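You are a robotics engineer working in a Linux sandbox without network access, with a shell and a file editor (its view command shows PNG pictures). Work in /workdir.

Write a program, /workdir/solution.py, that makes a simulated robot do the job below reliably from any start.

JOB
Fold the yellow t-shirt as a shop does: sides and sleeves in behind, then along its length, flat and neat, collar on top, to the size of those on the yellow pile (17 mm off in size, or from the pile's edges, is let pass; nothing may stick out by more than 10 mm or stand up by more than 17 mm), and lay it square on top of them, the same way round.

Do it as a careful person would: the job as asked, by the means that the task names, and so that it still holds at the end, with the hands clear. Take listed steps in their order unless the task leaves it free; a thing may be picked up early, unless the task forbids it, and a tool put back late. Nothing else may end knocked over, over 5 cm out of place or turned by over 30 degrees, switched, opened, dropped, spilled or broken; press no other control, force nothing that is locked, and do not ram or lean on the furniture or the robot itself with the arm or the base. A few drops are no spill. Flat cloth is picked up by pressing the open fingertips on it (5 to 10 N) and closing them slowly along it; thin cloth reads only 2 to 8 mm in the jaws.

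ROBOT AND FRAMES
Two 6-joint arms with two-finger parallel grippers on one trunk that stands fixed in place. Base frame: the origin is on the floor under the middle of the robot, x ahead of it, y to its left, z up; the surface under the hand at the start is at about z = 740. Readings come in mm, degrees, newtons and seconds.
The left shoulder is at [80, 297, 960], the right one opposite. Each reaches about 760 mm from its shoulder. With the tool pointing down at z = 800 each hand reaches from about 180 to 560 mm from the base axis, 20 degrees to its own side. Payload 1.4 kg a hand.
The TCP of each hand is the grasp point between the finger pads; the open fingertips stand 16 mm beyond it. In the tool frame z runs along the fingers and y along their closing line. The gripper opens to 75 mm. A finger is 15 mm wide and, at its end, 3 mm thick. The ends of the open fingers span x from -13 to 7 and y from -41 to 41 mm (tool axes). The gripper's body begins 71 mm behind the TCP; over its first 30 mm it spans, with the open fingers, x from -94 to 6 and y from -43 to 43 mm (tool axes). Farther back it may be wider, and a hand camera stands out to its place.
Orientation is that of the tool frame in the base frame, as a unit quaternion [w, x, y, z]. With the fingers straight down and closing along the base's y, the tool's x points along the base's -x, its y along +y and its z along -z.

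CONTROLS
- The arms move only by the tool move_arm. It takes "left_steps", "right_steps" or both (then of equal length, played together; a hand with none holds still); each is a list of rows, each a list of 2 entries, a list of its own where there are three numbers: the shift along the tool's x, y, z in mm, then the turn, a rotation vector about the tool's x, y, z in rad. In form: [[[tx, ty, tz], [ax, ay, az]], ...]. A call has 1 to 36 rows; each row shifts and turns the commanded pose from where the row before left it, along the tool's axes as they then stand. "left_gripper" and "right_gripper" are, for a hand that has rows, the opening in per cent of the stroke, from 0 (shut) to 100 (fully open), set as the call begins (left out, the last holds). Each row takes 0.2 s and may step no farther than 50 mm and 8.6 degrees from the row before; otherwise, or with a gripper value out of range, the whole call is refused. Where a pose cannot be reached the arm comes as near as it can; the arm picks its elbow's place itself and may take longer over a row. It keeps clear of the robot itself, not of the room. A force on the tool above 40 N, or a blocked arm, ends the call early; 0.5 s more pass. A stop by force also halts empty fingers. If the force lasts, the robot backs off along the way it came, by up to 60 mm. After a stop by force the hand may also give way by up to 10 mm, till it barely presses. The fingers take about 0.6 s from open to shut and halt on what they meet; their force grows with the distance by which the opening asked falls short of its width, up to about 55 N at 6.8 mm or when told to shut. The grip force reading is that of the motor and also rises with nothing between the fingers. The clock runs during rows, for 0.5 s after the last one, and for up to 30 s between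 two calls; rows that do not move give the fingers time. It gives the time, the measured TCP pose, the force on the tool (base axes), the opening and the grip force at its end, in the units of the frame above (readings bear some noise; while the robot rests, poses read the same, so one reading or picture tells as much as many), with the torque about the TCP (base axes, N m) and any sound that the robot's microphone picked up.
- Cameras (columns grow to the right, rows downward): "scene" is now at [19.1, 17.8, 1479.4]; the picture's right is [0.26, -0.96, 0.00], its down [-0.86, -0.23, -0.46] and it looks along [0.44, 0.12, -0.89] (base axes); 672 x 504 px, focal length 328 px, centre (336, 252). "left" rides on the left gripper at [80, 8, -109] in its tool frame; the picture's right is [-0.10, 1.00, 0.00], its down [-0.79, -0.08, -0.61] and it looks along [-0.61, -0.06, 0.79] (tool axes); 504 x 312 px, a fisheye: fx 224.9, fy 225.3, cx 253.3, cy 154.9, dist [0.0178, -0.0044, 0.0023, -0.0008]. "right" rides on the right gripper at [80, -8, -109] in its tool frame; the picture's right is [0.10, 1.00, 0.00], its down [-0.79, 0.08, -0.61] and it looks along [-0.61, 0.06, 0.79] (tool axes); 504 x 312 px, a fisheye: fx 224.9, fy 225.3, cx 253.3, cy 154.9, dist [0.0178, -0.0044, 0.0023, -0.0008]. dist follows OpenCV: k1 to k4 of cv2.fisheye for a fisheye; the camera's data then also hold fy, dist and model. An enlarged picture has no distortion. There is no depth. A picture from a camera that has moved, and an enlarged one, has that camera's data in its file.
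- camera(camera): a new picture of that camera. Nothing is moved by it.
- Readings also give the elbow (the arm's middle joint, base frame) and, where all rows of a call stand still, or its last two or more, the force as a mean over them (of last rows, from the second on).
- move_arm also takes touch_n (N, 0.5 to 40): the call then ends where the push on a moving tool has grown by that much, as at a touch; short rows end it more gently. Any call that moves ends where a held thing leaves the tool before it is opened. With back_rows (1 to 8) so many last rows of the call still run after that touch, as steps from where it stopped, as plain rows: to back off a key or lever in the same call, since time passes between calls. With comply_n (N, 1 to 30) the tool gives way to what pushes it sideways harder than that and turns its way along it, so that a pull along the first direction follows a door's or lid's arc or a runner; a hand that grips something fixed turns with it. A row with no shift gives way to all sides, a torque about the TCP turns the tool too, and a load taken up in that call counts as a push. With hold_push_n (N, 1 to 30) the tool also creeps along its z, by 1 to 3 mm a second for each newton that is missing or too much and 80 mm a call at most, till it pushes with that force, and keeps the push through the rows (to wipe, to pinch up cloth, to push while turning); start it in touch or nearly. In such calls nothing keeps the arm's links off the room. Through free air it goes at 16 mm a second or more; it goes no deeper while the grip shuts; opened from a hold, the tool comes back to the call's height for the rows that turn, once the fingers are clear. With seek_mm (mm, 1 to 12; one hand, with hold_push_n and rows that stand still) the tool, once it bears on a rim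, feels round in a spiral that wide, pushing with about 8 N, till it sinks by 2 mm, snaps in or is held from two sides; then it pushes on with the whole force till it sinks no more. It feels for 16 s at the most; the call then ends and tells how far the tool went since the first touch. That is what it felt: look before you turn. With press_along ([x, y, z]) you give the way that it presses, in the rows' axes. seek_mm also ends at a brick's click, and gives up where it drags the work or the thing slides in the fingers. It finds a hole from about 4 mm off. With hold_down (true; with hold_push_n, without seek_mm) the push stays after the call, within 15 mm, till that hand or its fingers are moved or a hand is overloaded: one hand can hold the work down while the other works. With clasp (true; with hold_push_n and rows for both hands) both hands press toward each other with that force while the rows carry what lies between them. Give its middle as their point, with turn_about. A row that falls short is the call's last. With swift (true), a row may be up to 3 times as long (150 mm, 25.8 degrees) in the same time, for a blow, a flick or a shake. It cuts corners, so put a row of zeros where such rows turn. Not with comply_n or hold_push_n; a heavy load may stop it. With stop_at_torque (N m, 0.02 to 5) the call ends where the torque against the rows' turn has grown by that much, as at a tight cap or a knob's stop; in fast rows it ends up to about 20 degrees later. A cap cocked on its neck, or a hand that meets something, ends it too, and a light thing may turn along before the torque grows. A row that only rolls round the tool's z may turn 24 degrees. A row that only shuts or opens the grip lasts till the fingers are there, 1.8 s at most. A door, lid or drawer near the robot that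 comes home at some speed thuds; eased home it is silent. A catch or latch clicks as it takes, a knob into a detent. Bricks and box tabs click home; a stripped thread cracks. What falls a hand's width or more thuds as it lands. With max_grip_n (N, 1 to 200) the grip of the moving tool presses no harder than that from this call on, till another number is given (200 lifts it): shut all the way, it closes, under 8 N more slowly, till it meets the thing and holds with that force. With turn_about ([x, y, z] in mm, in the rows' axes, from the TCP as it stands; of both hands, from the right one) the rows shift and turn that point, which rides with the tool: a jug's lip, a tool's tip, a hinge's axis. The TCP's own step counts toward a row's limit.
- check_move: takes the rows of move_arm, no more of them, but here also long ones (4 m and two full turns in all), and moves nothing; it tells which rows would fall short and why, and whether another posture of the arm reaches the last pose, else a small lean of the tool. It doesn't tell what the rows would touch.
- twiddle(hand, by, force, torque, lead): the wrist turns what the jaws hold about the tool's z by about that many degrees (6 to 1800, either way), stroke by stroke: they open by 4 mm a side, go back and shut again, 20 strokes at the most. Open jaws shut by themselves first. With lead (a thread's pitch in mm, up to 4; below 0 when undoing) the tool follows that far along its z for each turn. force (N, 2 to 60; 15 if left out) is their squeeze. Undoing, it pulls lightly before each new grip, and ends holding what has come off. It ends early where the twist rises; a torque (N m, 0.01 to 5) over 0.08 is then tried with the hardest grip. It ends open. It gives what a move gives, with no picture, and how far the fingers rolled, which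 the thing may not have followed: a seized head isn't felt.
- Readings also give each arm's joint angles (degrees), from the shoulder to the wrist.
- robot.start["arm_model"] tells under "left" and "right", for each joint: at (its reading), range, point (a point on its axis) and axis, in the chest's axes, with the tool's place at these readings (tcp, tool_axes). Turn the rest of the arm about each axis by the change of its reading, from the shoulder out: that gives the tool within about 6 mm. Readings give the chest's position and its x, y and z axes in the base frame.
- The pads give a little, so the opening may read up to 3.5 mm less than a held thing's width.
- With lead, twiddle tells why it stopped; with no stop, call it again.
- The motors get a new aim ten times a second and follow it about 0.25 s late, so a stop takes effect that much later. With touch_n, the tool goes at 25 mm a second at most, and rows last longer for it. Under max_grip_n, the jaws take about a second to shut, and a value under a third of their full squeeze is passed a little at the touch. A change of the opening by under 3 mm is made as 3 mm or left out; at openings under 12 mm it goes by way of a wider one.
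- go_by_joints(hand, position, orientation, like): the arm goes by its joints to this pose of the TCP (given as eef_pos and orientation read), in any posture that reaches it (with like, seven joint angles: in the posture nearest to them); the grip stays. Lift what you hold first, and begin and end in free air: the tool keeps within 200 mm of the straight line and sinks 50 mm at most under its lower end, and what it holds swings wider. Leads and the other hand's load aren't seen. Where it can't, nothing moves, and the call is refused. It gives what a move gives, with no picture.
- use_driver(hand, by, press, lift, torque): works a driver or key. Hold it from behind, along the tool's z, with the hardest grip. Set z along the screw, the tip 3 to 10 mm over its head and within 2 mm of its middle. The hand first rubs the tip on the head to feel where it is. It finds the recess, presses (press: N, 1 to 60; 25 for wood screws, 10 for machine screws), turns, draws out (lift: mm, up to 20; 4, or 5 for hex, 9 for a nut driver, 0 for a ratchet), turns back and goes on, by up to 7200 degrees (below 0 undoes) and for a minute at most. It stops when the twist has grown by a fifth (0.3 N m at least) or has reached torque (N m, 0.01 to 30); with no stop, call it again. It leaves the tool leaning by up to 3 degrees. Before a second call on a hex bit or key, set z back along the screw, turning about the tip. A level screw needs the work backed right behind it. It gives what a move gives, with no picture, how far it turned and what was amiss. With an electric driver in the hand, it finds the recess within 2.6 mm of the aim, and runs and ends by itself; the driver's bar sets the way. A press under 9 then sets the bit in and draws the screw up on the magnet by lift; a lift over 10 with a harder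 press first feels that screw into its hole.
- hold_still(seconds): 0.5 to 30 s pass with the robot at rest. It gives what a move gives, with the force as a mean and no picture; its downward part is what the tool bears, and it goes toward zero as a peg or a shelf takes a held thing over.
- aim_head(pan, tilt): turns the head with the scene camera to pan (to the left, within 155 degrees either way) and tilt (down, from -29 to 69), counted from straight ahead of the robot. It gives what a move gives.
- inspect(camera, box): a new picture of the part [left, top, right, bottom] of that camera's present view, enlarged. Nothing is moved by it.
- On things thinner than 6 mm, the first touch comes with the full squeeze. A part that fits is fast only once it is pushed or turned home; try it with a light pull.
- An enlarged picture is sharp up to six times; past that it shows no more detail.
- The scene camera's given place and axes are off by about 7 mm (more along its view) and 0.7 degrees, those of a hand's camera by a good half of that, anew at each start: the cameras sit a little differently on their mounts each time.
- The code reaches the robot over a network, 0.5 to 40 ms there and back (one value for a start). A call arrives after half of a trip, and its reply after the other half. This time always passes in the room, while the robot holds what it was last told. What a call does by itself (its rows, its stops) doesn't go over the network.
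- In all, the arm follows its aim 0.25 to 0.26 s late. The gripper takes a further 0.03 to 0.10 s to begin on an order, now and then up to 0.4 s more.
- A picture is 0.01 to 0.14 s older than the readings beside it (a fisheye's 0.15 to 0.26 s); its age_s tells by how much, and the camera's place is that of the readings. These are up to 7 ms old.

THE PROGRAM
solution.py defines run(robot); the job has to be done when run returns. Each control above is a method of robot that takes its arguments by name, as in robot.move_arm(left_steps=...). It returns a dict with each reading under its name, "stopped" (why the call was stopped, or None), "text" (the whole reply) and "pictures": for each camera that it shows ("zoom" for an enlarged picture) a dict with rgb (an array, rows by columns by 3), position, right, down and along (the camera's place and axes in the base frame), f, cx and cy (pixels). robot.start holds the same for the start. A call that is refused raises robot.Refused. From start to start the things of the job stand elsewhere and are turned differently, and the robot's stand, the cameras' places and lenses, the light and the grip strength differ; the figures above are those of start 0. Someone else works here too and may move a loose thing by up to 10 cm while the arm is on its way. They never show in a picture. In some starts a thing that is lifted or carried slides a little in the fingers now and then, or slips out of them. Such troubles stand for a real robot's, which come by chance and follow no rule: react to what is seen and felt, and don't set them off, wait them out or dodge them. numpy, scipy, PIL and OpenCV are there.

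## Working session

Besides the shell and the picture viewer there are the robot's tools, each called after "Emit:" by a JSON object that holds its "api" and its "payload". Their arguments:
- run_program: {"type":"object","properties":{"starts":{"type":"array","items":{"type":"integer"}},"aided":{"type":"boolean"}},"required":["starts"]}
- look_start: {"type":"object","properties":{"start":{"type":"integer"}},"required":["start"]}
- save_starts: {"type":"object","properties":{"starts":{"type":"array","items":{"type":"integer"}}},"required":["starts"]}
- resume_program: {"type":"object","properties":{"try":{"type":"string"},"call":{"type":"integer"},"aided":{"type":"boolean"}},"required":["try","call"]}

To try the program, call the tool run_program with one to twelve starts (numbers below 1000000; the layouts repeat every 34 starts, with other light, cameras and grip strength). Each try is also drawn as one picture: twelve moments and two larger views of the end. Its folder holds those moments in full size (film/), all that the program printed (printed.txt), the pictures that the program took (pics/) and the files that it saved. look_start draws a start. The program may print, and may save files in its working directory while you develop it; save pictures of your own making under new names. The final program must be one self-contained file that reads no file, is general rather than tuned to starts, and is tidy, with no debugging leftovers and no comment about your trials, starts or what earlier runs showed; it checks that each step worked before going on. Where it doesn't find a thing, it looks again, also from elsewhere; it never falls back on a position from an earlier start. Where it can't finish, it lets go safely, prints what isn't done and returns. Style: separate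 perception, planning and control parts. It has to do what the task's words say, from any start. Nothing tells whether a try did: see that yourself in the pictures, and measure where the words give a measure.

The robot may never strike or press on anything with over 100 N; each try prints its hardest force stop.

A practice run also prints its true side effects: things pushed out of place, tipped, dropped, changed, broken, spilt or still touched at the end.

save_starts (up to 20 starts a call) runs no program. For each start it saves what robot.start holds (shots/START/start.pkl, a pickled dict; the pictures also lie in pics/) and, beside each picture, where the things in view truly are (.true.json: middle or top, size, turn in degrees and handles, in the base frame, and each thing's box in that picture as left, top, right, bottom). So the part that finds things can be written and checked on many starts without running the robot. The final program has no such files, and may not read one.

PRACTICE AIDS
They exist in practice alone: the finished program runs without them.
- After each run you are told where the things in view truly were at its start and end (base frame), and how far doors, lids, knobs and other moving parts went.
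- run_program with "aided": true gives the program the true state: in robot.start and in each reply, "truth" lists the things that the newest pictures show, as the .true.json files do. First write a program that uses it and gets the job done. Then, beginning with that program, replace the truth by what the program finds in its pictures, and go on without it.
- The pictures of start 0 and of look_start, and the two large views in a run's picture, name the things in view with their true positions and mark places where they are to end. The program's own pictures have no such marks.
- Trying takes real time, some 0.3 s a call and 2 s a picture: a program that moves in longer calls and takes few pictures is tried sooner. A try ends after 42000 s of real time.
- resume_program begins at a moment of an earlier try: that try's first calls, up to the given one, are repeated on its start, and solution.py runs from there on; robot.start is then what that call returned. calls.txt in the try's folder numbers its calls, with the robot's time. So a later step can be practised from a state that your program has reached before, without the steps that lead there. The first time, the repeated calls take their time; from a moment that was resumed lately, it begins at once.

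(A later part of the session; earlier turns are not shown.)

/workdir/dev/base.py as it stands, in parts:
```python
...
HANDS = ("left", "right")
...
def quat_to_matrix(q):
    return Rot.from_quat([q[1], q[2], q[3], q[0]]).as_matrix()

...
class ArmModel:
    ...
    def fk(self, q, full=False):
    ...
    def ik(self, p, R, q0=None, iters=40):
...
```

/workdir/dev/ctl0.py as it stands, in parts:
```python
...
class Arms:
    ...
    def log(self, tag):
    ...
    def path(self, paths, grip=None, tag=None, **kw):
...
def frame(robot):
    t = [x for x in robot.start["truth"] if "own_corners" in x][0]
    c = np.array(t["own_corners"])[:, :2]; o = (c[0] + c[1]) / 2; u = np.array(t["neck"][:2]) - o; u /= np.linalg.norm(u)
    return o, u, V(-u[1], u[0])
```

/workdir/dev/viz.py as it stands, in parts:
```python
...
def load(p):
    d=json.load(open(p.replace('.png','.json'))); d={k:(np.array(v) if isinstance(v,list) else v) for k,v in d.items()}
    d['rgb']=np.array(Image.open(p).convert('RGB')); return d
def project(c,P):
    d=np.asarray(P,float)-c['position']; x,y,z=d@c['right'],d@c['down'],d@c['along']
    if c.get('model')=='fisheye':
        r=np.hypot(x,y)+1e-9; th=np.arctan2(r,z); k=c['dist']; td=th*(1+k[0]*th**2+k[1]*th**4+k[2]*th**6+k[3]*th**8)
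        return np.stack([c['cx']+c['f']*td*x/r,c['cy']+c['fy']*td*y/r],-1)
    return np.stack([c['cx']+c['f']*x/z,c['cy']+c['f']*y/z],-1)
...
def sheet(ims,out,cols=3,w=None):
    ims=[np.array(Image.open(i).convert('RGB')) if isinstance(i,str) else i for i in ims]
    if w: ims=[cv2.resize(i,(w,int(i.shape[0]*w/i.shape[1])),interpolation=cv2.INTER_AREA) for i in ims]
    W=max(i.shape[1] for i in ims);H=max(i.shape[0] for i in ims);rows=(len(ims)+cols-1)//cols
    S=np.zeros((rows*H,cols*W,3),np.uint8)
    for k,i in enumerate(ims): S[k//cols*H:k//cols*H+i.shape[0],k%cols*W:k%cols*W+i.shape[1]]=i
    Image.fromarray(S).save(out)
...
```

Emit:
{"api": "run_program", "payload": {"starts": [0,1,2,3,4,6,7,8], "aided": true}}

```text
start 0: the program ran to its end; ended at 113 s after 132 calls; force stops 0; side effects: none; picture: runs/007_start0/film.png
truly, at the start (base frame, mm): yellow t-shirt middle [487.0, 161.0, 742.0], its own corners (two of the hem, then the upper outer ends) [[270.0, 345.0, 742.0], [243.0, 13.0, 742.0], [581.0, -100.0, 743.0], [621.0, 403.0, 743.0]], the middle of its top edge [689.0, 145.0, 742.0], 100% lying open; folded yellow t-shirt middle [367.0, -370.0, 771.0], turned -70.0 degrees; folded yellow t-shirt middle [375.0, -361.0, 750.0], turned -72.0 degrees
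truly, at the end (base frame, mm): yellow t-shirt middle [487.0, 161.0, 742.0], its own corners (two of the hem, then the upper outer ends) [[270.0, 345.0, 742.0], [243.0, 13.0, 742.0], [581.0, -100.0, 743.0], [621.0, 403.0, 743.0]], the middle of its top edge [689.0, 145.0, 742.0], 100% lying open; folded yellow t-shirt middle [367.0, -370.0, 771.0], turned -70.0 degrees; folded yellow t-shirt middle [375.0, -361.0, 750.0], turned -72.0 degrees
/workdir/runs/007_start0 256

start 1: the program ran to its end; ended at 116 s after 132 calls; force stops 0; side effects: none; picture: runs/007_start1/film.png
truly, at the start (base frame, mm): yellow t-shirt middle [441.0, 38.0, 742.0], its own corners (two of the hem, then the upper outer ends) [[182.0, 157.0, 742.0], [246.0, -170.0, 742.0], [602.0, -187.0, 743.0], [505.0, 308.0, 743.0]], the middle of its top edge [640.0, 77.0, 742.0], 100% lying open; folded yellow t-shirt middle [373.0, -417.0, 771.0], turned -89.0 degrees; folded yellow t-shirt middle [383.0, -413.0, 750.0], turned -91.0 degrees
truly, at the end (base frame, mm): yellow t-shirt middle [441.0, 38.0, 742.0], its own corners (two of the hem, then the upper outer ends) [[182.0, 157.0, 742.0], [246.0, -170.0, 742.0], [602.0, -187.0, 743.0], [505.0, 308.0, 743.0]], the middle of its top edge [640.0, 77.0, 742.0], 100% lying open; folded yellow t-shirt middle [373.0, -417.0, 771.0], turned -89.0 degrees; folded yellow t-shirt middle [383.0, -413.0, 750.0], turned -91.0 degrees
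/workdir/runs/007_start1 267

start 2: the program ran to its end; ended at 115 s after 132 calls; force stops 0; side effects: none; picture: runs/007_start2/film.png
truly, at the start (base frame, mm): yellow t-shirt middle [530.0, 107.0, 742.0], its own corners (two of the hem, then the upper outer ends) [[266.0, 215.0, 742.0], [343.0, -109.0, 742.0], [700.0, -112.0, 743.0], [583.0, 379.0, 743.0]], the middle of its top edge [727.0, 153.0, 742.0], 100% lying open; folded yellow t-shirt middle [404.0, -302.0, 771.0], turned -103.0 degrees; folded yellow t-shirt middle [414.0, -303.0, 750.0], turned -106.0 degrees
truly, at the end (base frame, mm): yellow t-shirt middle [530.0, 107.0, 742.0], its own corners (two of the hem, then the upper outer ends) [[266.0, 215.0, 742.0], [343.0, -109.0, 742.0], [700.0, -112.0, 743.0], [583.0, 379.0, 743.0]], the middle of its top edge [727.0, 153.0, 742.0], 100% lying open; folded yellow t-shirt middle [404.0, -302.0, 771.0], turned -103.0 degrees; folded yellow t-shirt middle [414.0, -303.0, 750.0], turned -106.0 degrees
/workdir/runs/007_start2 255

start 3: the program ran to its end; ended at 109 s after 132 calls; force stops 0; side effects: none; picture: runs/007_start3/film.png
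truly, at the start (base frame, mm): yellow t-shirt middle [474.0, -21.0, 742.0], its own corners (two of the hem, then the upper outer ends) [[215.0, 98.0, 742.0], [279.0, -229.0, 742.0], [635.0, -246.0, 743.0], [538.0, 249.0, 743.0]], the middle of its top edge [673.0, 18.0, 742.0], 100% lying open; folded yellow t-shirt middle [370.0, -378.0, 771.0], turned -84.0 degrees; folded yellow t-shirt middle [382.0, -369.0, 750.0], turned -86.0 degrees
truly, at the end (base frame, mm): yellow t-shirt middle [474.0, -21.0, 742.0], its own corners (two of the hem, then the upper outer ends) [[215.0, 98.0, 742.0], [279.0, -229.0, 742.0], [635.0, -246.0, 743.0], [538.0, 249.0, 743.0]], the middle of its top edge [673.0, 18.0, 742.0], 100% lying open; folded yellow t-shirt middle [370.0, -378.0, 771.0], turned -84.0 degrees; folded yellow t-shirt middle [382.0, -369.0, 750.0], turned -86.0 degrees
/workdir/runs/007_start3 251

start 4: the program ran to its end; ended at 114 s after 132 calls; force stops 0; side effects: none; picture: runs/007_start4/film.png
truly, at the start (base frame, mm): yellow t-shirt middle [451.0, 66.0, 742.0], its own corners (two of the hem, then the upper outer ends) [[201.0, 204.0, 742.0], [241.0, -127.0, 742.0], [595.0, -171.0, 743.0], [535.0, 330.0, 743.0]], the middle of its top edge [652.0, 90.0, 742.0], 100% lying open; folded yellow t-shirt middle [422.0, -376.0, 771.0], turned -74.0 degrees; folded yellow t-shirt middle [432.0, -364.0, 750.0], turned -77.0 degrees
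truly, at the end (base frame, mm): yellow t-shirt middle [451.0, 66.0, 742.0], its own corners (two of the hem, then the upper outer ends) [[201.0, 204.0, 742.0], [241.0, -127.0, 742.0], [595.0, -171.0, 743.0], [535.0, 330.0, 743.0]], the middle of its top edge [652.0, 90.0, 742.0], 100% lying open; folded yellow t-shirt middle [422.0, -376.0, 771.0], turned -74.0 degrees; folded yellow t-shirt middle [432.0, -364.0, 750.0], turned -77.0 degrees
/workdir/runs/007_start4 254

start 6: the program ran to its end; ended at 110 s after 132 calls; force stops 0; side effects: none; picture: runs/007_start6/film.png
truly, at the start (base frame, mm): yellow t-shirt middle [464.0, 15.0, 742.0], its own corners (two of the hem, then the upper outer ends) [[212.0, 148.0, 742.0], [258.0, -182.0, 742.0], [613.0, -219.0, 743.0], [542.0, 281.0, 743.0]], the middle of its top edge [665.0, 43.0, 742.0], 100% lying open; folded yellow t-shirt middle [324.0, -461.0, 771.0], turned -62.0 degrees; folded yellow t-shirt middle [330.0, -457.0, 750.0], turned -65.0 degrees
truly, at the end (base frame, mm): yellow t-shirt middle [464.0, 15.0, 742.0], its own corners (two of the hem, then the upper outer ends) [[212.0, 148.0, 742.0], [258.0, -182.0, 742.0], [613.0, -219.0, 743.0], [542.0, 281.0, 743.0]], the middle of its top edge [665.0, 43.0, 742.0], 100% lying open; folded yellow t-shirt middle [324.0, -461.0, 771.0], turned -62.0 degrees; folded yellow t-shirt middle [330.0, -457.0, 750.0], turned -65.0 degrees
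/workdir/runs/007_start6 270

start 7: the program ran to its end; ended at 111 s after 132 calls; force stops 0; side effects: none; picture: runs/007_start7/film.png
truly, at the start (base frame, mm): yellow t-shirt middle [435.0, -7.0, 742.0], its own corners (two of the hem, then the upper outer ends) [[192.0, 143.0, 742.0], [216.0, -190.0, 742.0], [568.0, -250.0, 743.0], [531.0, 253.0, 743.0]], the middle of its top edge [637.0, 8.0, 742.0], 100% lying open; folded yellow t-shirt middle [309.0, -401.0, 771.0], turned -117.0 degrees; folded yellow t-shirt middle [317.0, -397.0, 750.0], turned -120.0 degrees
truly, at the end (base frame, mm): yellow t-shirt middle [435.0, -7.0, 742.0], its own corners (two of the hem, then the upper outer ends) [[192.0, 143.0, 742.0], [216.0, -190.0, 742.0], [568.0, -250.0, 743.0], [531.0, 253.0, 743.0]], the middle of its top edge [637.0, 8.0, 742.0], 100% lying open; folded yellow t-shirt middle [309.0, -401.0, 771.0], turned -117.0 degrees; folded yellow t-shirt middle [317.0, -397.0, 750.0], turned -120.0 degrees
/workdir/runs/007_start7 250

start 8: the program ran to its end; ended at 112 s after 132 calls; force stops 0; side effects: none; picture: runs/007_start8/film.png
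truly, at the start (base frame, mm): yellow t-shirt middle [516.0, 96.0, 742.0], its own corners (two of the hem, then the upper outer ends) [[279.0, 254.0, 742.0], [291.0, -79.0, 742.0], [640.0, -152.0, 743.0], [621.0, 353.0, 743.0]], the middle of its top edge [719.0, 104.0, 742.0], 100% lying open; folded yellow t-shirt middle [395.0, -349.0, 771.0], turned -90.0 degrees; folded yellow t-shirt middle [405.0, -346.0, 750.0], turned -92.0 degrees
truly, at the end (base frame, mm): yellow t-shirt middle [516.0, 96.0, 742.0], its own corners (two of the hem, then the upper outer ends) [[279.0, 254.0, 742.0], [291.0, -79.0, 742.0], [640.0, -152.0, 743.0], [621.0, 353.0, 743.0]], the middle of its top edge [719.0, 104.0, 742.0], 100% lying open; folded yellow t-shirt middle [395.0, -349.0, 771.0], turned -90.0 degrees; folded yellow t-shirt middle [405.0, -346.0, 750.0], turned -92.0 degrees
/workdir/runs/007_start8 272
```

```bash
cd /workdir/dev; ls -l --time-style=full-iso ../runs/007*/printed.txt | cut -c30-; ls ../runs/007_start0
```

```text
026-12-28 05:48:49.551959601 +0000 ../runs/007_start0/printed.txt
026-12-28 05:49:00.531960002 +0000 ../runs/007_start1/printed.txt
026-12-28 05:49:20.955960749 +0000 ../runs/007_start2/printed.txt
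026-12-28 05:48:45.747959462 +0000 ../runs/007_start3/printed.txt
026-12-28 05:48:48.331959556 +0000 ../runs/007_start4/printed.txt
026-12-28 05:49:04.807960159 +0000 ../runs/007_start6/printed.txt
026-12-28 05:49:18.647960664 +0000 ../runs/007_start7/printed.txt
026-12-28 05:49:06.899960235 +0000 ../runs/007_start8/printed.txt
calls.txt
data.pkl
film
film.png
pics
printed.txt
solution.py
```

```bash
cd /workdir/dev; cat > fit1.py <<'EOF'
from base import *
import pickle
np.set_printoptions(precision=2,suppress=True,linewidth=160)
U=ArmModel.USED
out={}
for s in (0,1,2,3,4,6,7,8):
    D,pics,st=pickle.load(open(f'../runs/007_start{s}/data.pkl','rb'))
    for h in HANDS:
        M=ArmModel(st,h); rows=[]; fe=[]
        for d in D:
            r=d['r']; q=np.radians(np.array(r[h+'_joint angles'])[U]); p=np.array(r[h+'_eef_pos']);R=quat_to_matrix(r[h+'_orientation'])
            pm,Rm=M.fk(q); fe.append(np.r_[p-pm,np.degrees(Rot.from_matrix(R@Rm.T).as_rotvec())])
            qm,_=M.ik(p,R,q); qc,_=M.ik(*d['cmd'][h],q); 
            p0,R0=d['prev'][h];p1,R1=d['cmd'][h]
            sl=Slerp([0,1],Rot.from_matrix([R0,R1])); path=[];qq=qc
            for a in np.linspace(1,0,9): qq,_=M.ik(p0+(p1-p0)*a,sl(a).as_matrix(),qq); path.append(qq)
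            rows.append((d['kind'],qm,qc,np.array(path[::-1]),np.array(r[h+'_contact_force']),np.array(r[h+'_ft_torque'])))
        out[s,h]=(M,rows)
        fe=np.array(fe)
        e=np.degrees([b[1]-b[2] for b in rows]); dq=np.degrees([b[3][-1]-b[3][-2] for b in rows]); L=np.array([b[0]=='long' for b in rows])
        db=[];bi=[];sd=[]
        for j in range(6):
            k=L&(abs(dq[:,j])>.7); X=np.c_[np.ones(k.sum()),-np.sign(dq[k,j])]; c=np.linalg.lstsq(X,e[k,j],rcond=None)[0]; bi.append(c[0]);db.append(c[1]);sd.append(np.std(e[k,j]-X@c))
        print(s,h[0],'fk',np.abs(fe).max(0)[:3].max().round(1),'band',np.array(db),'bias',np.array(bi),'sd',np.array(sd))
pickle.dump(out,open('/tmp/fit1.pkl','wb'))
EOF
python3 fit1.py
```

```text
0 l fk 0.8 band [0.24 1.24 0.87 1.88 1.42 1.96] bias [ 0.51 -0.04 -1.25  2.48  0.22  1.27] sd [1.16 1.87 2.74 2.34 0.62 1.76]
0 r fk 0.8 band [0.35 1.32 0.36 1.78 1.26 1.38] bias [-0.75  0.55  0.16 -0.48 -0.09 -0.43] sd [0.58 1.02 2.65 1.7  0.23 0.62]
1 l fk 0.8 band [0.31 1.55 1.16 2.28 1.08 1.39] bias [ 0.1  -0.15  1.14 -0.69 -0.21 -0.  ] sd [0.2  0.49 1.46 1.44 0.27 0.59]
1 r fk 0.8 band [0.49 1.52 0.84 2.15 1.   1.47] bias [ 0.17 -0.09  0.66 -0.31 -0.21  0.22] sd [0.51 0.48 1.37 1.43 0.2  0.58]
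2 l fk 0.8 band [0.32 1.38 1.39 1.79 1.21 1.58] bias [ 0.06  0.1   0.37 -0.08  0.07 -0.07] sd [0.16 0.6  0.47 0.84 0.25 0.38]
2 r fk 1.0 band [0.38 1.47 1.16 2.04 1.35 1.57] bias [ 0.04 -0.11  0.29  0.1  -0.21  0.08] sd [0.17 0.31 0.43 0.57 0.35 0.46]
3 l fk 0.7 band [0.36 1.57 1.18 1.96 1.19 1.58] bias [-0.    0.21  0.09  0.19  0.2   0.04] sd [0.19 0.36 0.33 0.5  0.37 0.44]
3 r fk 0.7 band [0.23 1.47 1.25 1.76 1.29 1.61] bias [ 0.29 -0.69  1.8  -0.88  0.02  0.22] sd [0.27 0.59 1.06 0.86 0.16 0.49]
4 l fk 0.8 band [0.25 1.39 1.28 2.07 1.32 1.31] bias [ 0.07 -0.    0.09 -0.17  0.27  0.17] sd [0.16 0.83 0.58 0.95 0.54 0.49]
4 r fk 0.7 band [0.55 1.43 1.26 1.72 1.14 1.47] bias [-0.04  0.06 -0.07  0.58 -0.07  0.11] sd [0.19 0.36 0.51 0.53 0.42 0.44]
6 l fk 0.7 band [0.24 1.44 0.79 2.02 0.88 1.68] bias [-0.08 -0.47  1.52 -0.91  0.08 -0.05] sd [0.28 1.06 2.51 1.65 0.31 0.43]
6 r fk 0.7 band [0.3  1.5  1.16 1.97 1.4  1.51] bias [ 0.09  0.06  0.05  0.42  0.22 -0.05] sd [0.22 0.44 0.65 0.92 0.26 0.39]
7 l fk 0.7 band [0.33 1.33 1.12 1.73 1.21 1.61] bias [-0.04 -0.    0.33 -0.09 -0.13  0.02] sd [0.12 0.29 0.33 0.76 0.32 0.28]
7 r fk 0.7 band [0.29 1.59 1.43 2.33 0.96 1.41] bias [ 0.17 -0.75  1.12 -0.14  0.17  0.24] sd [0.19 0.53 0.5  0.84 0.3  0.51]
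8 l fk 0.9 band [0.33 1.29 1.04 2.1  1.2  1.43] bias [-0.03  0.15 -0.1   0.01 -0.35 -0.01] sd [0.17 0.22 0.3  0.78 0.47 0.43]
8 r fk 0.7 band [0.28 1.29 1.18 1.96 1.33 1.55] bias [-0.08  0.09  0.05  0.42  0.1  -0.01] sd [0.14 0.57 0.48 0.74 0.17 0.39]
```

```bash
cd /workdir/dev; cat > fit2.py <<'EOF'
from base import *
import pickle
np.set_printoptions(precision=2,suppress=True,linewidth=160)
out=pickle.load(open('/tmp/fit1.pkl','rb'))
B=np.radians([.33,1.42,1.2,1.95,1.22,1.5])
res={'long':[],'still':[],'short':[]}; big=[]; X=[];Y=[]
for (s,h),(M,rows) in out.items():
    q=rows[0][1]
    for i,(kind,qm,qc,path,F,T) in enumerate(rows):
        if i>0:
            q=rows[i-1][1].copy()
            for c in path: q=np.clip(q,c-B,c+B)
            ep=M.fk(qm)[0]-M.fk(q)[0]
            res[kind].append(np.r_[np.degrees(qm-q),ep])
            if kind=='long':
                if np.linalg.norm(ep)>15: big.append((s,h[0],i,np.degrees(qc).round(),np.degrees(qm-qc).round(1),M.fk(qc)[0].round()))
                else: X.append((s,h,qc,qm-qc,path[-1]-path[-2],M.fk(qc)[0]))
for k,v in res.items():
    v=np.array(v);print(k,len(v),'med',np.median(v,0),'\n   mad',1.48*np.median(abs(v-np.median(v,0)),0),'p90',np.percentile(abs(v),90,axis=0))
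print(len(big))
for b in big[:12]: print(*b)
for j in range(6):
    for sg in (1,-1):
        k=[x for x in X if sg*x[4][j]>.012]
        r=np.array([np.hypot(x[5][0]-60,abs(x[5][1])-300) for x in k]); e=np.degrees([x[3][j] for x in k]); 
        print(j,sg,[np.median(e[(r>a)&(r<=a+100)]).round(2).item() for a in (200,300,400,500)])
EOF
python3 fit2.py
```

```text
long 336 med [ 0.01 -0.02  0.22 -0.02 -0.    0.04 -1.5  -0.06 -1.18] 
   mad [0.22 0.52 0.53 0.86 0.28 0.56 3.29 1.68 2.95] p90 [0.5  1.22 2.19 2.13 0.48 0.83 8.25 3.48 7.24]
still 352 med [ 0.    0.    0.05  0.02  0.01 -0.   -0.44 -0.12 -0.02] 
   mad [0.08 0.14 0.21 0.57 0.12 0.7  2.84 1.21 1.24] p90 [0.35 0.76 1.38 0.97 0.29 0.87 5.09 2.62 4.56]
short 704 med [ 0.03  0.04  0.16  0.    0.    0.01 -1.27 -0.15 -1.04] 
   mad [0.22 0.39 0.4  0.5  0.11 0.39 2.55 1.54 2.48] p90 [0.49 1.14 2.23 1.37 0.25 0.71 7.07 3.36 7.93]
18
0 l 64 [ 16.  43.  75.  65.  91. -10.] [ 0.6 -2.5  1.9  1.7 -0.4  3.5] [435. 201. 853.]
0 l 68 [ 20.  20. 115.  38.  90. -50.] [ 1.6  0.2 -2.2  6.6 -0.1  4.9] [377. 217. 837.]
0 l 72 [-3. 55. 49. 63. 94. 18.] [ 0.7 -4.8  6.7 -1.5 -1.4  0.4] [562. 328. 863.]
0 l 76 [ -0. -18. 129.  45.  78.  -2.] [ 2.8 -2.5 -0.9  3.4  2.7  6.2] [304. 270. 941.]
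0 l 80 [ 26.  -2. 143.   6.  83. -11.] [ 3.6 -3.5 -0.8  6.9  0.2  7.4] [333. 154. 848.]
0 l 84 [ -6.   1. 131.  11.  88.  11.] [ 2.  -4.9  3.7  5.4  0.2  1.9] [415. 324. 888.]
0 r 8 [ 11.  24. 110.  17.  89.  -1.] [-0.5  2.1 -1.2  4.8  0.7 -1.3] [ 473. -221.  839.]
0 r 16 [14. 52. 39. 57. 97. 11.] [-0.9  2.6 -9.   3.  -1.7 -1.8] [ 612. -175.  958.]
1 l 80 [  4.   6. 114.  57.  90.   9.] [-0.6  1.1  4.2 -5.9  0.6 -2.9] [317. 276. 907.]
1 l 84 [  8.  22. 105.  32.  87.  40.] [-1.  -1.4  5.6 -2.5  0.4 -1.7] [451. 205. 867.]
1 r 80 [  6.  23. 104.  42.  88. -12.] [ 1.8  2.9  2.4 -2.4  0.8  3. ] [ 414. -263.  856.]
1 r 84 [-14. -11. 129.  56.  90.  60.] [ 2.1  0.9  3.8 -6.  -0.9 -0.2] [ 281. -317.  916.]
0 1 [-0.42, -0.31, -0.28, -0.33]
0 -1 [0.45, 0.33, 0.33, 0.27]
1 1 [-1.17, -1.29, -1.48, -1.76]
1 -1 [1.34, 1.57, 1.75, 2.28]
2 1 [-0.93, -0.99, -0.68, -1.26]
2 -1 [1.27, 1.25, 1.41, 1.59]
3 1 [-1.57, -1.73, -2.24, -2.42]
3 -1 [2.01, 1.98, 1.86, 1.57]
4 1 [-1.17, -1.2, -1.22, -1.26]
4 -1 [1.14, 1.2, 1.22, 1.34]
5 1 [-1.47, -1.45, -1.6, -1.36]
5 -1 [1.29, 1.47, 1.63, 1.55]
```

```bash
cd /workdir/dev; cat > fit3.py <<'EOF'
from base import *
import pickle
np.set_printoptions(precision=2,suppress=True,linewidth=160)
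out=pickle.load(open('/tmp/fit1.pkl','rb'))
D,_,_=pickle.load(open('../runs/007_start0/data.pkl','rb'))
base=set(D[0]['r'])
for s in (0,1,3,6):
    D,_,_=pickle.load(open(f'../runs/007_start{s}/data.pkl','rb'))
    for i,d in enumerate(D):
        x=set(d['r'])-base-{'left_mean force','right_mean force'}
        if x or d['r']['stopped']: print(s,i,{k:d['r'][k] for k in x},d['r']['stopped'])
for (s,h),(M,rows) in out.items():
    T=[];E=[]
    for kind,qm,qc,path,F,Tq in rows:
        p,R,P,W=M.fk(qm,True); J=np.vstack([np.cross(W,p-P).T/1000,W.T]); T.append(J.T@np.r_[F,Tq]);E.append(qm-qc)
    T=np.array(T);E=np.array(E)
    k=[np.polyfit(E[:,j],T[:,j],1) for j in range(6)]
    if s in (0,2,7,8): print(s,h[0],'kp',np.array([a[0] for a in k]),'off',np.array([a[1] for a in k]),'sd deg',np.array([np.degrees(np.std(T[:,j]-np.polyval(k[j],E[:,j]))/k[j][0]) for j in range(6)]))
M,rows=out[0,'left']
for i in range(52,72,4): print(i,np.degrees(rows[i][3][[0,4,8]]).round().tolist(),np.degrees(rows[i][1]-rows[i][2]))
M,rows=out[0,'right']
for i in range(4,20,4): print(i,np.degrees(rows[i][3][[0,4,8]]).round().tolist(),np.degrees(rows[i][1]-rows[i][2]))
EOF
python3 fit3.py
```

```text
0 15 {'left hand out of reach, approached as far as the arm can': "row 1 (row 1: the arm would meet the robot's body; short by 5.0 mm and 0.0 degrees)"} None
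0 18 {'right hand out of reach, approached as far as the arm can': "row 2 (row 2: the arm can't take that pose from this posture; short by 5.0 mm and 0.0 degrees)"} None
0 56 {'left hand out of reach, approached as far as the arm can': "row 11 (row 11: the arm can't take that pose from this posture; short by 20.0 mm and 3.0 degrees)"} None
0 66 {'right hand out of reach, approached as far as the arm can': "row 3 (row 3: the arm can't take that pose from this posture; short by 8.0 mm and 0.0 degrees)"} None
0 75 {'left hand out of reach, approached as far as the arm can': "row 3 (row 3: the arm can't take that pose from this posture; short by 9.0 mm and 0.0 degrees)"} None
1 66 {'left hand out of reach, approached as far as the arm can': "row 2 (row 2: the arm can't take that pose from this posture; short by 4.0 mm and 0.0 degrees)"} None
1 79 {'right hand out of reach, approached as far as the arm can': "row 1 (row 1: the arm can't take that pose from this posture; short by 5.0 mm and 0.0 degrees)"} None
3 23 {'right hand out of reach, approached as far as the arm can': 'row 2 (row 2: joint 4 at its end (1 is at the shoulder); short by 6.0 mm and 0.0 degrees)'} None
3 87 {'left hand out of reach, approached as far as the arm can': "row 1 (row 1: the arm can't take that pose from this posture; short by 6.0 mm and 0.0 degrees)"} None
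6 70 {'left hand out of reach, approached as far as the arm can': "row 3 (row 3: the arm can't take that pose from this posture; short by 8.0 mm and 0.0 degrees)"} None
6 71 {'left hand out of reach, approached as far as the arm can': "row 1 (row 1: the arm can't take that pose from this posture; short by 6.0 mm and 0.0 degrees)"} None
6 82 {'right hand out of reach, approached as far as the arm can': "row 3 (row 3: the arm can't take that pose from this posture; short by 6.0 mm and 0.0 degrees)"} None
0 l kp [ 1.52 -5.1   9.64 -6.09  0.85  0.61] off [-0.03  0.11  0.36  0.31  0.   -0.03] sd deg [ 8.1  -4.84  5.3  -6.47  7.55  5.94]
0 r kp [ 6.23 -8.43  7.52 -2.88 -0.04  1.94] off [0.05 0.21 0.07 0.02 0.01 0.02] sd deg [   2.26   -2.75    7.26  -15.17 -162.64    1.87]
2 l kp [14.28 -9.26 33.43 -7.97  1.98  2.44] off [ 0.    0.09 -0.1   0.02 -0.02 -0.  ] sd deg [ 0.83 -2.45  0.97 -5.11  2.87  1.58]
2 r kp [17.41 -8.35 48.64 -9.38  0.94  2.41] off [ 0.    0.17 -0.24  0.05  0.01  0.  ] sd deg [ 0.64 -2.43  0.55 -4.38  6.24  1.59]
7 l kp [ 9.   -5.53 45.12 -8.26  1.96  2.37] off [ 0.01  0.07 -0.06 -0.02 -0.   -0.  ] sd deg [ 1.21 -4.25  0.49 -4.22  2.79  1.36]
7 r kp [ 15.22  -8.77  35.76 -11.51   0.91   2.11] off [-0.07 -0.04 -0.67 -0.1   0.02 -0.01] sd deg [ 0.89 -2.68  0.71 -3.06  7.2   1.47]
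8 l kp [11.93 -6.23 43.37 -7.63  0.24  1.35] off [-0.02  0.01  0.12  0.01  0.01 -0.  ] sd deg [ 0.91 -3.23  0.61 -4.16 23.11  2.78]
8 r kp [ 22.82  -9.65  46.   -13.23   0.65   2.58] off [-0.03  0.07  0.11  0.12  0.01  0.  ] sd deg [ 0.47 -2.51  0.62 -3.01  9.04  1.21]
52 [[31.0, 17.0, 109.0, 58.0, 89.0, 15.0], [20.0, 24.0, 97.0, 63.0, 90.0, 25.0], [11.0, 33.0, 80.0, 70.0, 91.0, 37.0]] [ 0.35  0.17 -2.25 -0.06 -0.58 -1.41]
56 [[14.0, 32.0, 82.0, 69.0, 91.0, 40.0], [13.0, 42.0, 58.0, 65.0, 97.0, 28.0], [12.0, 60.0, 24.0, 62.0, 99.0, 13.0]] [ 0.79  1.53 -5.58  5.58 -0.88  3.26]
60 [[13.0, 54.0, 38.0, 55.0, 100.0, 14.0], [12.0, 32.0, 72.0, 48.0, 95.0, 7.0], [11.0, 17.0, 92.0, 49.0, 92.0, -2.0]] [ 1.47  1.71 -3.33  4.43  1.13  4.1 ]
64 [[10.0, 14.0, 94.0, 50.0, 91.0, -2.0], [13.0, 27.0, 86.0, 57.0, 91.0, -6.0], [16.0, 43.0, 75.0, 65.0, 91.0, -10.0]] [ 0.63 -2.53  1.86  1.71 -0.41  3.47]
68 [[15.0, 40.0, 78.0, 65.0, 91.0, -11.0], [18.0, 29.0, 98.0, 51.0, 91.0, -30.0], [20.0, 20.0, 115.0, 38.0, 90.0, -50.0]] [ 1.58  0.2  -2.24  6.58 -0.07  4.91]
4 [[19.0, 3.0, 126.0, 26.0, 97.0, 15.0], [14.0, 28.0, 97.0, 41.0, 92.0, 2.0], [11.0, 60.0, 47.0, 70.0, 90.0, -9.0]] [ 0.24 -2.08  2.26 -5.    0.89  1.57]
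8 [[8.0, 58.0, 45.0, 74.0, 90.0, -11.0], [9.0, 37.0, 84.0, 43.0, 89.0, -6.0], [11.0, 24.0, 110.0, 17.0, 89.0, -1.0]] [-0.5   2.1  -1.19  4.83  0.66 -1.26]
12 [[11.0, 28.0, 102.0, 21.0, 89.0, -1.0], [11.0, 31.0, 89.0, 36.0, 86.0, -5.0], [12.0, 36.0, 71.0, 52.0, 82.0, -9.0]] [-0.41 -1.98  1.37 -3.04  1.5   1.4 ]
16 [[11.0, 36.0, 80.0, 44.0, 82.0, -10.0], [12.0, 41.0, 65.0, 47.0, 89.0, 1.0], [14.0, 52.0, 39.0, 57.0, 97.0, 11.0]] [-0.94  2.56 -8.97  3.01 -1.65 -1.76]
```

```bash
cd /workdir/dev; cat > fit4.py <<'EOF'
from base import *
import pickle
np.set_printoptions(precision=0,suppress=True,linewidth=160)
out=pickle.load(open('/tmp/fit1.pkl','rb'))
Q=[]
for s in (0,1,2,3,4,6,7,8):
    D,_,_=pickle.load(open(f'../runs/007_start{s}/data.pkl','rb'))
    for i,d in enumerate(D):
        for h in HANDS:
            k=[k for k in d['r'] if k.startswith(h+' hand out')]
            row=out[s,h][1][i]
            if k: print(s,h[0],i,np.degrees(row[1]),np.degrees(row[2]),d['cmd'][h][0],d['r'][k[0]][14:55])
            else: Q.append(np.degrees(row[1]))
print(np.min(Q,0),np.max(Q,0))
EOF
python3 fit4.py
```

```text
0 l 15 [ 28. -13. 158.  -2. 100.  26.] [ 29. -12. 162.  -7. 102.  27.] [290. 189. 823.] the arm would meet the robot's body; shor
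0 r 18 [13. 59. 17. 68. 96. 11.] [14. 58. 21. 68. 97. 11.] [ 614. -177.  979.] the arm can't take that pose from this po
0 l 56 [13. 61. 18. 68. 98. 16.] [12. 60. 24. 62. 99. 13.] [634. 195. 957.] : the arm can't take that pose from this 
0 r 66 [16. 65. 17. 76. 95. 15.] [17. 65. 19. 77. 96. 16.] [ 578. -142.  921.] the arm can't take that pose from this po
0 l 75 [-3. 69. 14. 85. 93. 19.] [-3. 64. 25. 77. 94. 18.] [589. 329. 898.] the arm can't take that pose from this po
1 l 66 [ 6. 60. 20. 69. 91.  1.] [ 6. 62. 17. 71. 90. -0.] [623. 246. 956.] the arm can't take that pose from this po
1 r 79 [13. 72. 16. 81. 90.  6.] [12. 67. 25. 79. 89.  4.] [ 561. -187.  878.] the arm can't take that pose from this po
3 r 23 [13. 66. 27. 76. 91. 47.] [12. 69. 23. 88. 90. 47.] [ 520. -170.  864.] joint 4 at its end (1 is at the shoulder)
3 l 87 [ -2.  70.  17.  66.  84. -31.] [ -4.  66.  25.  61.  82. -33.] [664. 337. 899.] the arm can't take that pose from this po
6 l 70 [ 10.  72.  18.  72.  95. -10.] [ 10.  70.  25.  69.  95. -11.] [610. 230. 853.] the arm can't take that pose from this po
6 l 71 [ 10.  72.  18.  72.  95. -10.] [ 10.  70.  25.  70.  95. -11.] [615. 228. 857.] the arm can't take that pose from this po
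6 r 82 [15. 70. 15. 78. 90. -3.] [15. 68. 17. 77. 90. -2.] [ 578. -159.  894.] the arm can't take that pose from this po
7 r 11 [ 7. 74. 20. 68. 95. 14.] [ 6. 74. 21. 67. 95. 14.] [ 616. -241.  827.] the arm can't take that pose from this po
[-12. -24.  15.  -6.  77. -75.] [ 45.  75. 157.  82. 106.  63.]
```

```bash
cd /workdir/dev
python3 - <<'EOF'
from viz import *
def yel(rgb):
    f=rgb.astype(np.float32); r,g,b=f[...,0],f[...,1],f[...,2]
    return (0.5*(r+g)-b)/(r+12)
ims=[]
for s,c in ((5,'scene'),(19,'scene'),(22,'scene'),(30,'scene'),(19,'left'),(22,'right'),(30,'left'),(10,'right')):
    p=load(f'../shots/{s}/pics/000_{c}.png')['rgb']
    if c=='scene': p=p[100:412,100:604]
    y=yel(p); v=cv2.applyColorMap((np.clip(y,0,1)*255).astype(np.uint8),cv2.COLORMAP_TURBO)[...,::-1]
    ims.append(np.vstack([p,v]))
sheet(ims,'/tmp/a.png',4,400)
for s in (19,22,30,5,0,10):
    c=load(f'../shots/{s}/pics/000_scene.png'); t=json.load(open(f'../shots/{s}/pics/000_scene.true.json'))['things'][0]
    k=np.array(t['own_corners']); m=(k[0]+k[1])/2; u=np.array(t['neck'])-m; u/=np.linalg.norm(u)
    print(s,[c['rgb'][tuple(project(c,m+a*u).astype(int)[::-1])].tolist() for a in (-20,30,100,200,272)])
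EOF
```

```text
19 [[197, 184, 167], [243, 210, 111], [252, 245, 191], [254, 234, 148], [60, 56, 32]]
22 [[255, 255, 244], [255, 241, 167], [154, 113, 42], [131, 98, 37], [40, 40, 21]]
30 [[255, 255, 255], [255, 248, 163], [249, 234, 140], [128, 88, 26], [44, 37, 3]]
5 [[138, 131, 113], [151, 119, 44], [173, 141, 59], [219, 188, 91], [39, 38, 32]]
0 [[159, 144, 127], [145, 104, 36], [147, 107, 41], [137, 95, 31], [52, 52, 30]]
10 [[179, 173, 163], [165, 130, 52], [167, 129, 51], [124, 85, 23], [39, 34, 5]]
```

View /tmp/a.png

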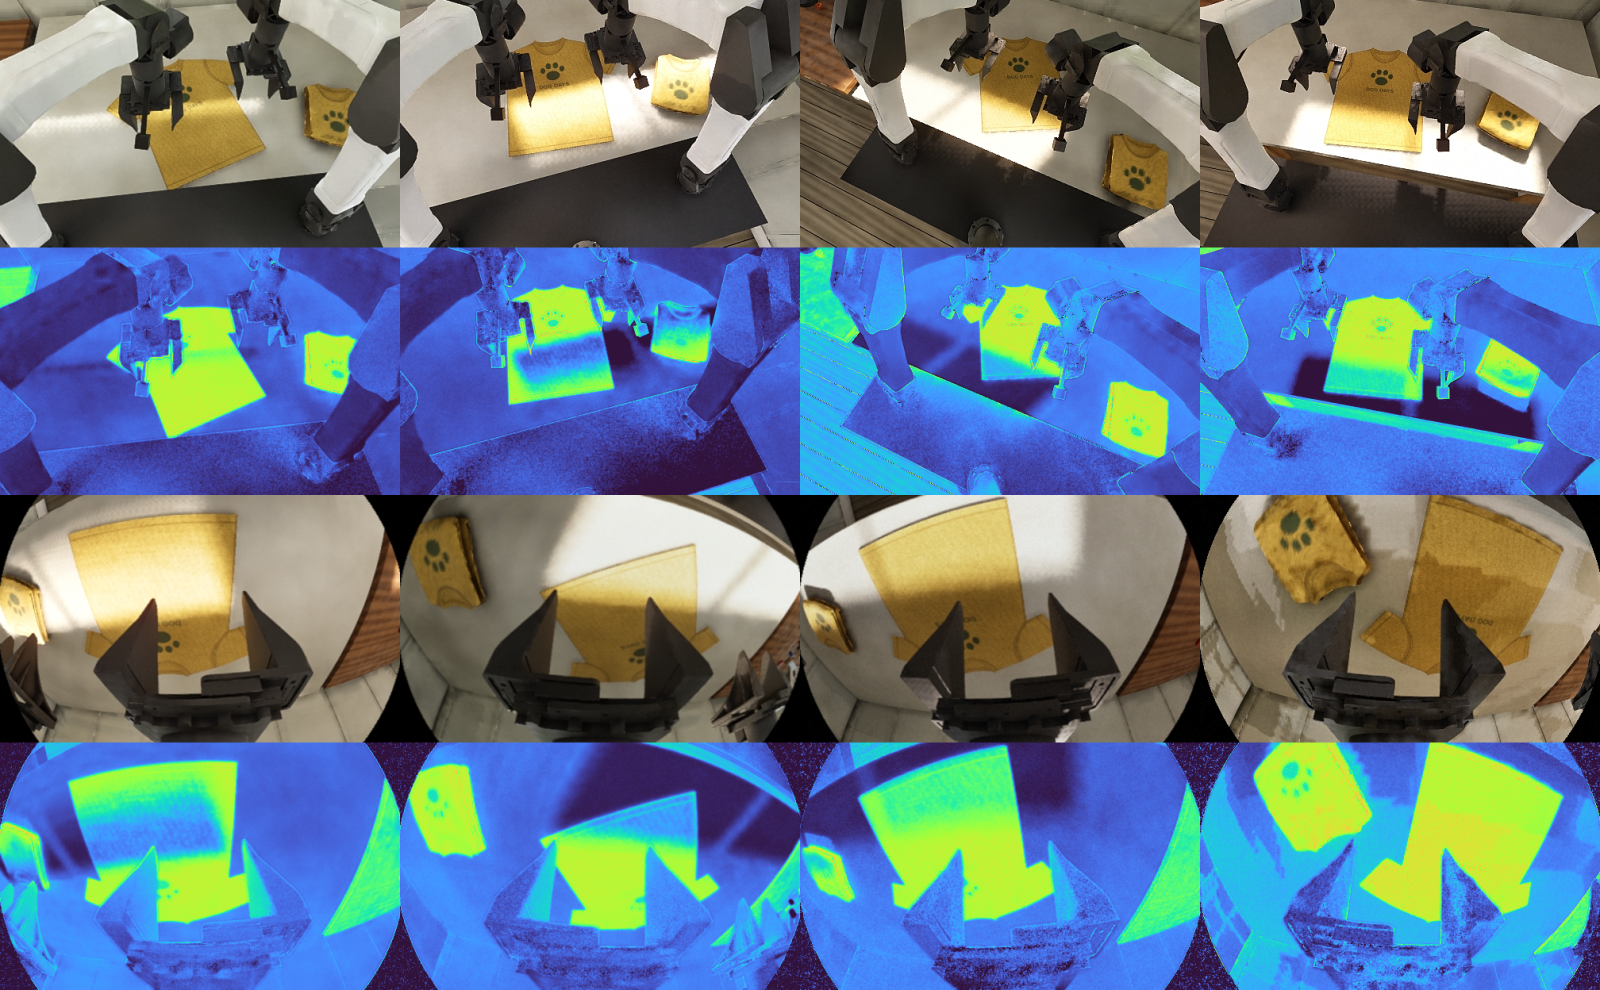

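```bash
cd /workdir/dev; cat > per.py <<'EOF'

# ---------------------------------------------------------------- perception

TABLE_Z = 740.0
CLOTH_Z = 742.0


class Camera:
    """A picture with its lens and its pose in the base frame."""

    def __init__(self, picture):
        self.rgb = picture["rgb"]
        self.position = np.array(picture["position"], float)
        axes = np.array([picture["right"], picture["down"], picture["along"]], float).T
        self.axes = Rot.from_matrix(axes).as_matrix()
        self.focal = np.array([picture["f"], picture.get("fy", picture["f"])], float)
        self.centre = np.array([picture["cx"], picture["cy"]], float) - 0.5
        self.dist = np.array(picture["dist"]) if picture.get("model") == "fisheye" else None

    def moved(self, change, pivot=None):
        """The camera shifted by change[:3] (mm) and turned by change[3:] (rad) about the pivot."""
        other = copy.copy(self)
        turn = Rot.from_rotvec(change[3:]).as_matrix()
        pivot = self.position if pivot is None else pivot
        other.position = pivot + turn @ (self.position - pivot) + change[:3]
        other.axes = turn @ self.axes
        return other

    def _bend(self, angle):
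        return 1 + sum(k * angle ** (2 * i + 2) for i, k in enumerate(self.dist))

    def project(self, points):
        local = (np.asarray(points, float) - self.position) @ self.axes
        if self.dist is None:
            return self.centre + self.focal * local[..., :2] / local[..., 2:]
        radius = np.linalg.norm(local[..., :2], axis=-1, keepdims=True) + 1e-9
        angle = np.arctan2(radius, local[..., 2:])
        return self.centre + self.focal * local[..., :2] / radius * angle * self._bend(angle)

    def local_rays(self, pixels):
        flat = (np.asarray(pixels, float) - self.centre) / self.focal
        if self.dist is None:
            rays = np.concatenate([flat, np.ones_like(flat[..., :1])], -1)
            return rays / np.linalg.norm(rays, axis=-1, keepdims=True)
        radius = np.linalg.norm(flat, axis=-1, keepdims=True) + 1e-9
        angle = radius
        for _ in range(5):
            angle = radius / self._bend(angle)
        return np.concatenate([flat / radius * np.sin(angle), np.cos(angle)], -1)

    def hit(self, local_rays, z):
        """Where rays meet the level plane at height z."""
        rays = local_rays @ self.axes.T
        return self.position[:2] + rays[..., :2] * (z - self.position[2]) / np.minimum(rays[..., 2:], -0.02)


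def yellowness(rgb):
    """Green against blue with the tone curve undone, so that sun and shade read alike."""
    level = cv2.GaussianBlur(rgb.astype(np.float32), (0, 0), 0.8)
    light = np.log((level + 6) / (268 - level))
    return light[..., 1] - light[..., 2]


class Grid:
    """A view from above: rows run against x, columns against y."""

    def __init__(self, x_range=(60, 960), y_range=(-760, 700), cell=1.5):
        self.x1, self.y1, self.cell = x_range[1], y_range[1], cell
        self.xy = np.stack(np.meshgrid(np.arange(x_range[1], x_range[0], -cell),
                                       np.arange(y_range[1], y_range[0], -cell), indexing="ij"), -1)

    def index(self, xy):
        """(column, row) of base-frame points."""
        xy = np.asarray(xy, float)
        return np.stack([self.y1 - xy[..., 1], self.x1 - xy[..., 0]], -1) / self.cell

    def point(self, index):
        index = np.asarray(index, float) * self.cell
        return np.stack([self.x1 - index[..., 1], self.y1 - index[..., 0]], -1)

    def render(self, camera, image, z):
        pixels = camera.project(np.dstack([self.xy, np.full(self.xy.shape[:2], z)])).astype(np.float32)
        return cv2.remap(image, pixels[..., 0], pixels[..., 1], cv2.INTER_LINEAR)

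    def fill(self, polygon):
        mask = np.zeros(self.xy.shape[:2], np.uint8)
        cv2.fillPoly(mask, [np.round(self.index(polygon) * 16).astype(np.int32)], 1, shift=4)
        return mask

    def sample(self, image, xy):
        at = self.index(xy)
        return ndimage.map_coordinates(image, [at[..., 1], at[..., 0]], order=1, mode="nearest")

    def distance(self, mask):
        """Signed distance (mm) to the edge of the mask, below zero inside."""
        mask = mask.astype(np.uint8)
        outside = cv2.distanceTransform(1 - mask, cv2.DIST_L2, cv2.DIST_MASK_PRECISE)
        inside = cv2.distanceTransform(mask, cv2.DIST_L2, cv2.DIST_MASK_PRECISE)
        return cv2.GaussianBlur((outside - inside + mask - 0.5) * self.cell, (0, 0), 1.0)
EOF
cat > head.py <<'EOF'
import copy
import numpy as np, cv2, time
from scipy import ndimage
from scipy.optimize import least_squares
from scipy.spatial.transform import Rotation as Rot, Slerp
EOF
cat > t1.py <<'EOF'
exec(open('head.py').read()+open('per.py').read())
from viz import load,sheet
c=Camera(load('../runs/004_start0/pics/005_zoom.png')); y=yellowness(c.rgb)
print(np.percentile(y,[10,50,90,97]))
true=np.array([[270,345],[243,13],[581,-100],[621,403.]])
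o=true[:2].mean(0); v=(true[0]-true[1])/333+(true[3]-true[2])/505; v/=np.linalg.norm(v); u=np.array([v[1],-v[0]])
G=Grid((150,800),(-200,500),0.5); m=G.render(c,y,742)>0.85
m=ndimage.binary_fill_holes(m); cs=max(cv2.findContours(m.astype(np.uint8),0,1)[0],key=len)[:,0]; P=G.point(cs)
L=np.c_[(P-o)@u,(P-o)@v]
idx=[np.argmax(L@np.array(d)) for d in ((-1,1),(-1,-1),(.3,-1),(.3,1))]
T=np.c_[(true-o)@u,(true-o)@v];print(L[idx].round(1),T.round(1))
ap=cv2.approxPolyDP(L.astype(np.float32),1.2,True)[:,0];print(ap.round(1).tolist())
H=cv2.getPerspectiveTransform(L[idx].astype(np.float32),np.float32([[.5,166],[.5,-166],[345.5,-251.5],[345.5,251.5]]))
print(cv2.perspectiveTransform(ap[None],H)[0].round(0).astype(int).tolist())
rgb=G.render(c,c.rgb,742).astype(float); g=(rgb[...,1]>0.85*rgb[...,0])&ndimage.binary_erosion(m,iterations=10)
n,l,st,ce=cv2.connectedComponentsWithStats(g.astype(np.uint8))
for i in range(1,n):
    if st[i,4]>200:
        p=G.point(ce[i]); q=cv2.perspectiveTransform(np.float32([[[(p-o)@u,(p-o)@v]]]),H)[0,0]; print(q.round(1),st[i,2:4]*.5)
EOF
python3 t1.py
```

```text
[0.24218783 0.29819217 1.23409127 1.25627942]
[[  -4.9  154.1]
 [  -3.9 -169.9]
 [ 327.9 -260.1]
 [ 322.4  245.1]] [[ 1.000e-01  1.665e+02]
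 [-1.000e-01 -1.665e+02]
 [ 3.458e+02 -2.521e+02]
 [ 3.454e+02  2.525e+02]]
[[325.0, 243.8000030517578], [317.8999938964844, 244.3000030517578], [239.1999969482422, 193.8000030517578], [237.89999389648438, 191.1999969482422], [243.3000030517578, 174.60000610351562], [251.0, 160.10000610351562], [250.6999969482422, 157.10000610351562], [246.89999389648438, 154.8000030517578], [-5.800000190734863, 153.0], [-7.0, 136.39999389648438], [-6.0, 18.600000381469727], [-4.699999809265137, 14.199999809265137], [-6.099999904632568, 7.0], [-5.099999904632568, -160.89999389648438], [-2.799999952316284, -170.8000030517578], [248.5, -170.60000610351562], [252.89999389648438, -175.3000030517578], [241.10000610351562, -203.3000030517578], [242.60000610351562, -209.6999969482422], [319.70001220703125, -258.20001220703125], [327.8999938964844, -260.1000061035156], [333.6000061035156, -255.60000610351562], [355.70001220703125, -219.1999969482422], [381.5, -171.5], [400.5, -127.30000305175781], [421.20001220703125, -72.5], [432.20001220703125, -60.0], [424.29998779296875, -49.099998474121094], [418.3999938964844, -25.0], [417.0, -8.600000381469727], [419.29998779296875, 19.700000762939453], [424.0, 35.599998474121094], [430.79998779296875, 44.20000076293945], [430.6000061035156, 46.70000076293945], [419.70001220703125, 57.79999923706055], [385.29998779296875, 142.8000030517578], [374.0, 165.0], [333.79998779296875, 234.0]]
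[[348, 250], [341, 251], [259, 202], [258, 199], [263, 182], [271, 167], [271, 164], [267, 162], [0, 165], [-2, 148], [-1, 26], [0, 22], [-1, 15], [-1, -157], [2, -167], [265, -164], [270, -169], [258, -197], [259, -203], [337, -250], [346, -252], [351, -247], [374, -211], [400, -164], [420, -120], [442, -66], [453, -54], [445, -43], [439, -19], [438, -3], [441, 25], [446, 41], [453, 49], [453, 52], [442, 63], [408, 148], [397, 170], [357, 240]]
[328.9  12.1] [15.5 20.5]
[328.8 -13.1] [15.  21.5]
[310.9  33.4] [13.5 20. ]
[310.7 -34.4] [13.5 19. ]
[285.5  -0.5] [44.  34.5]
```

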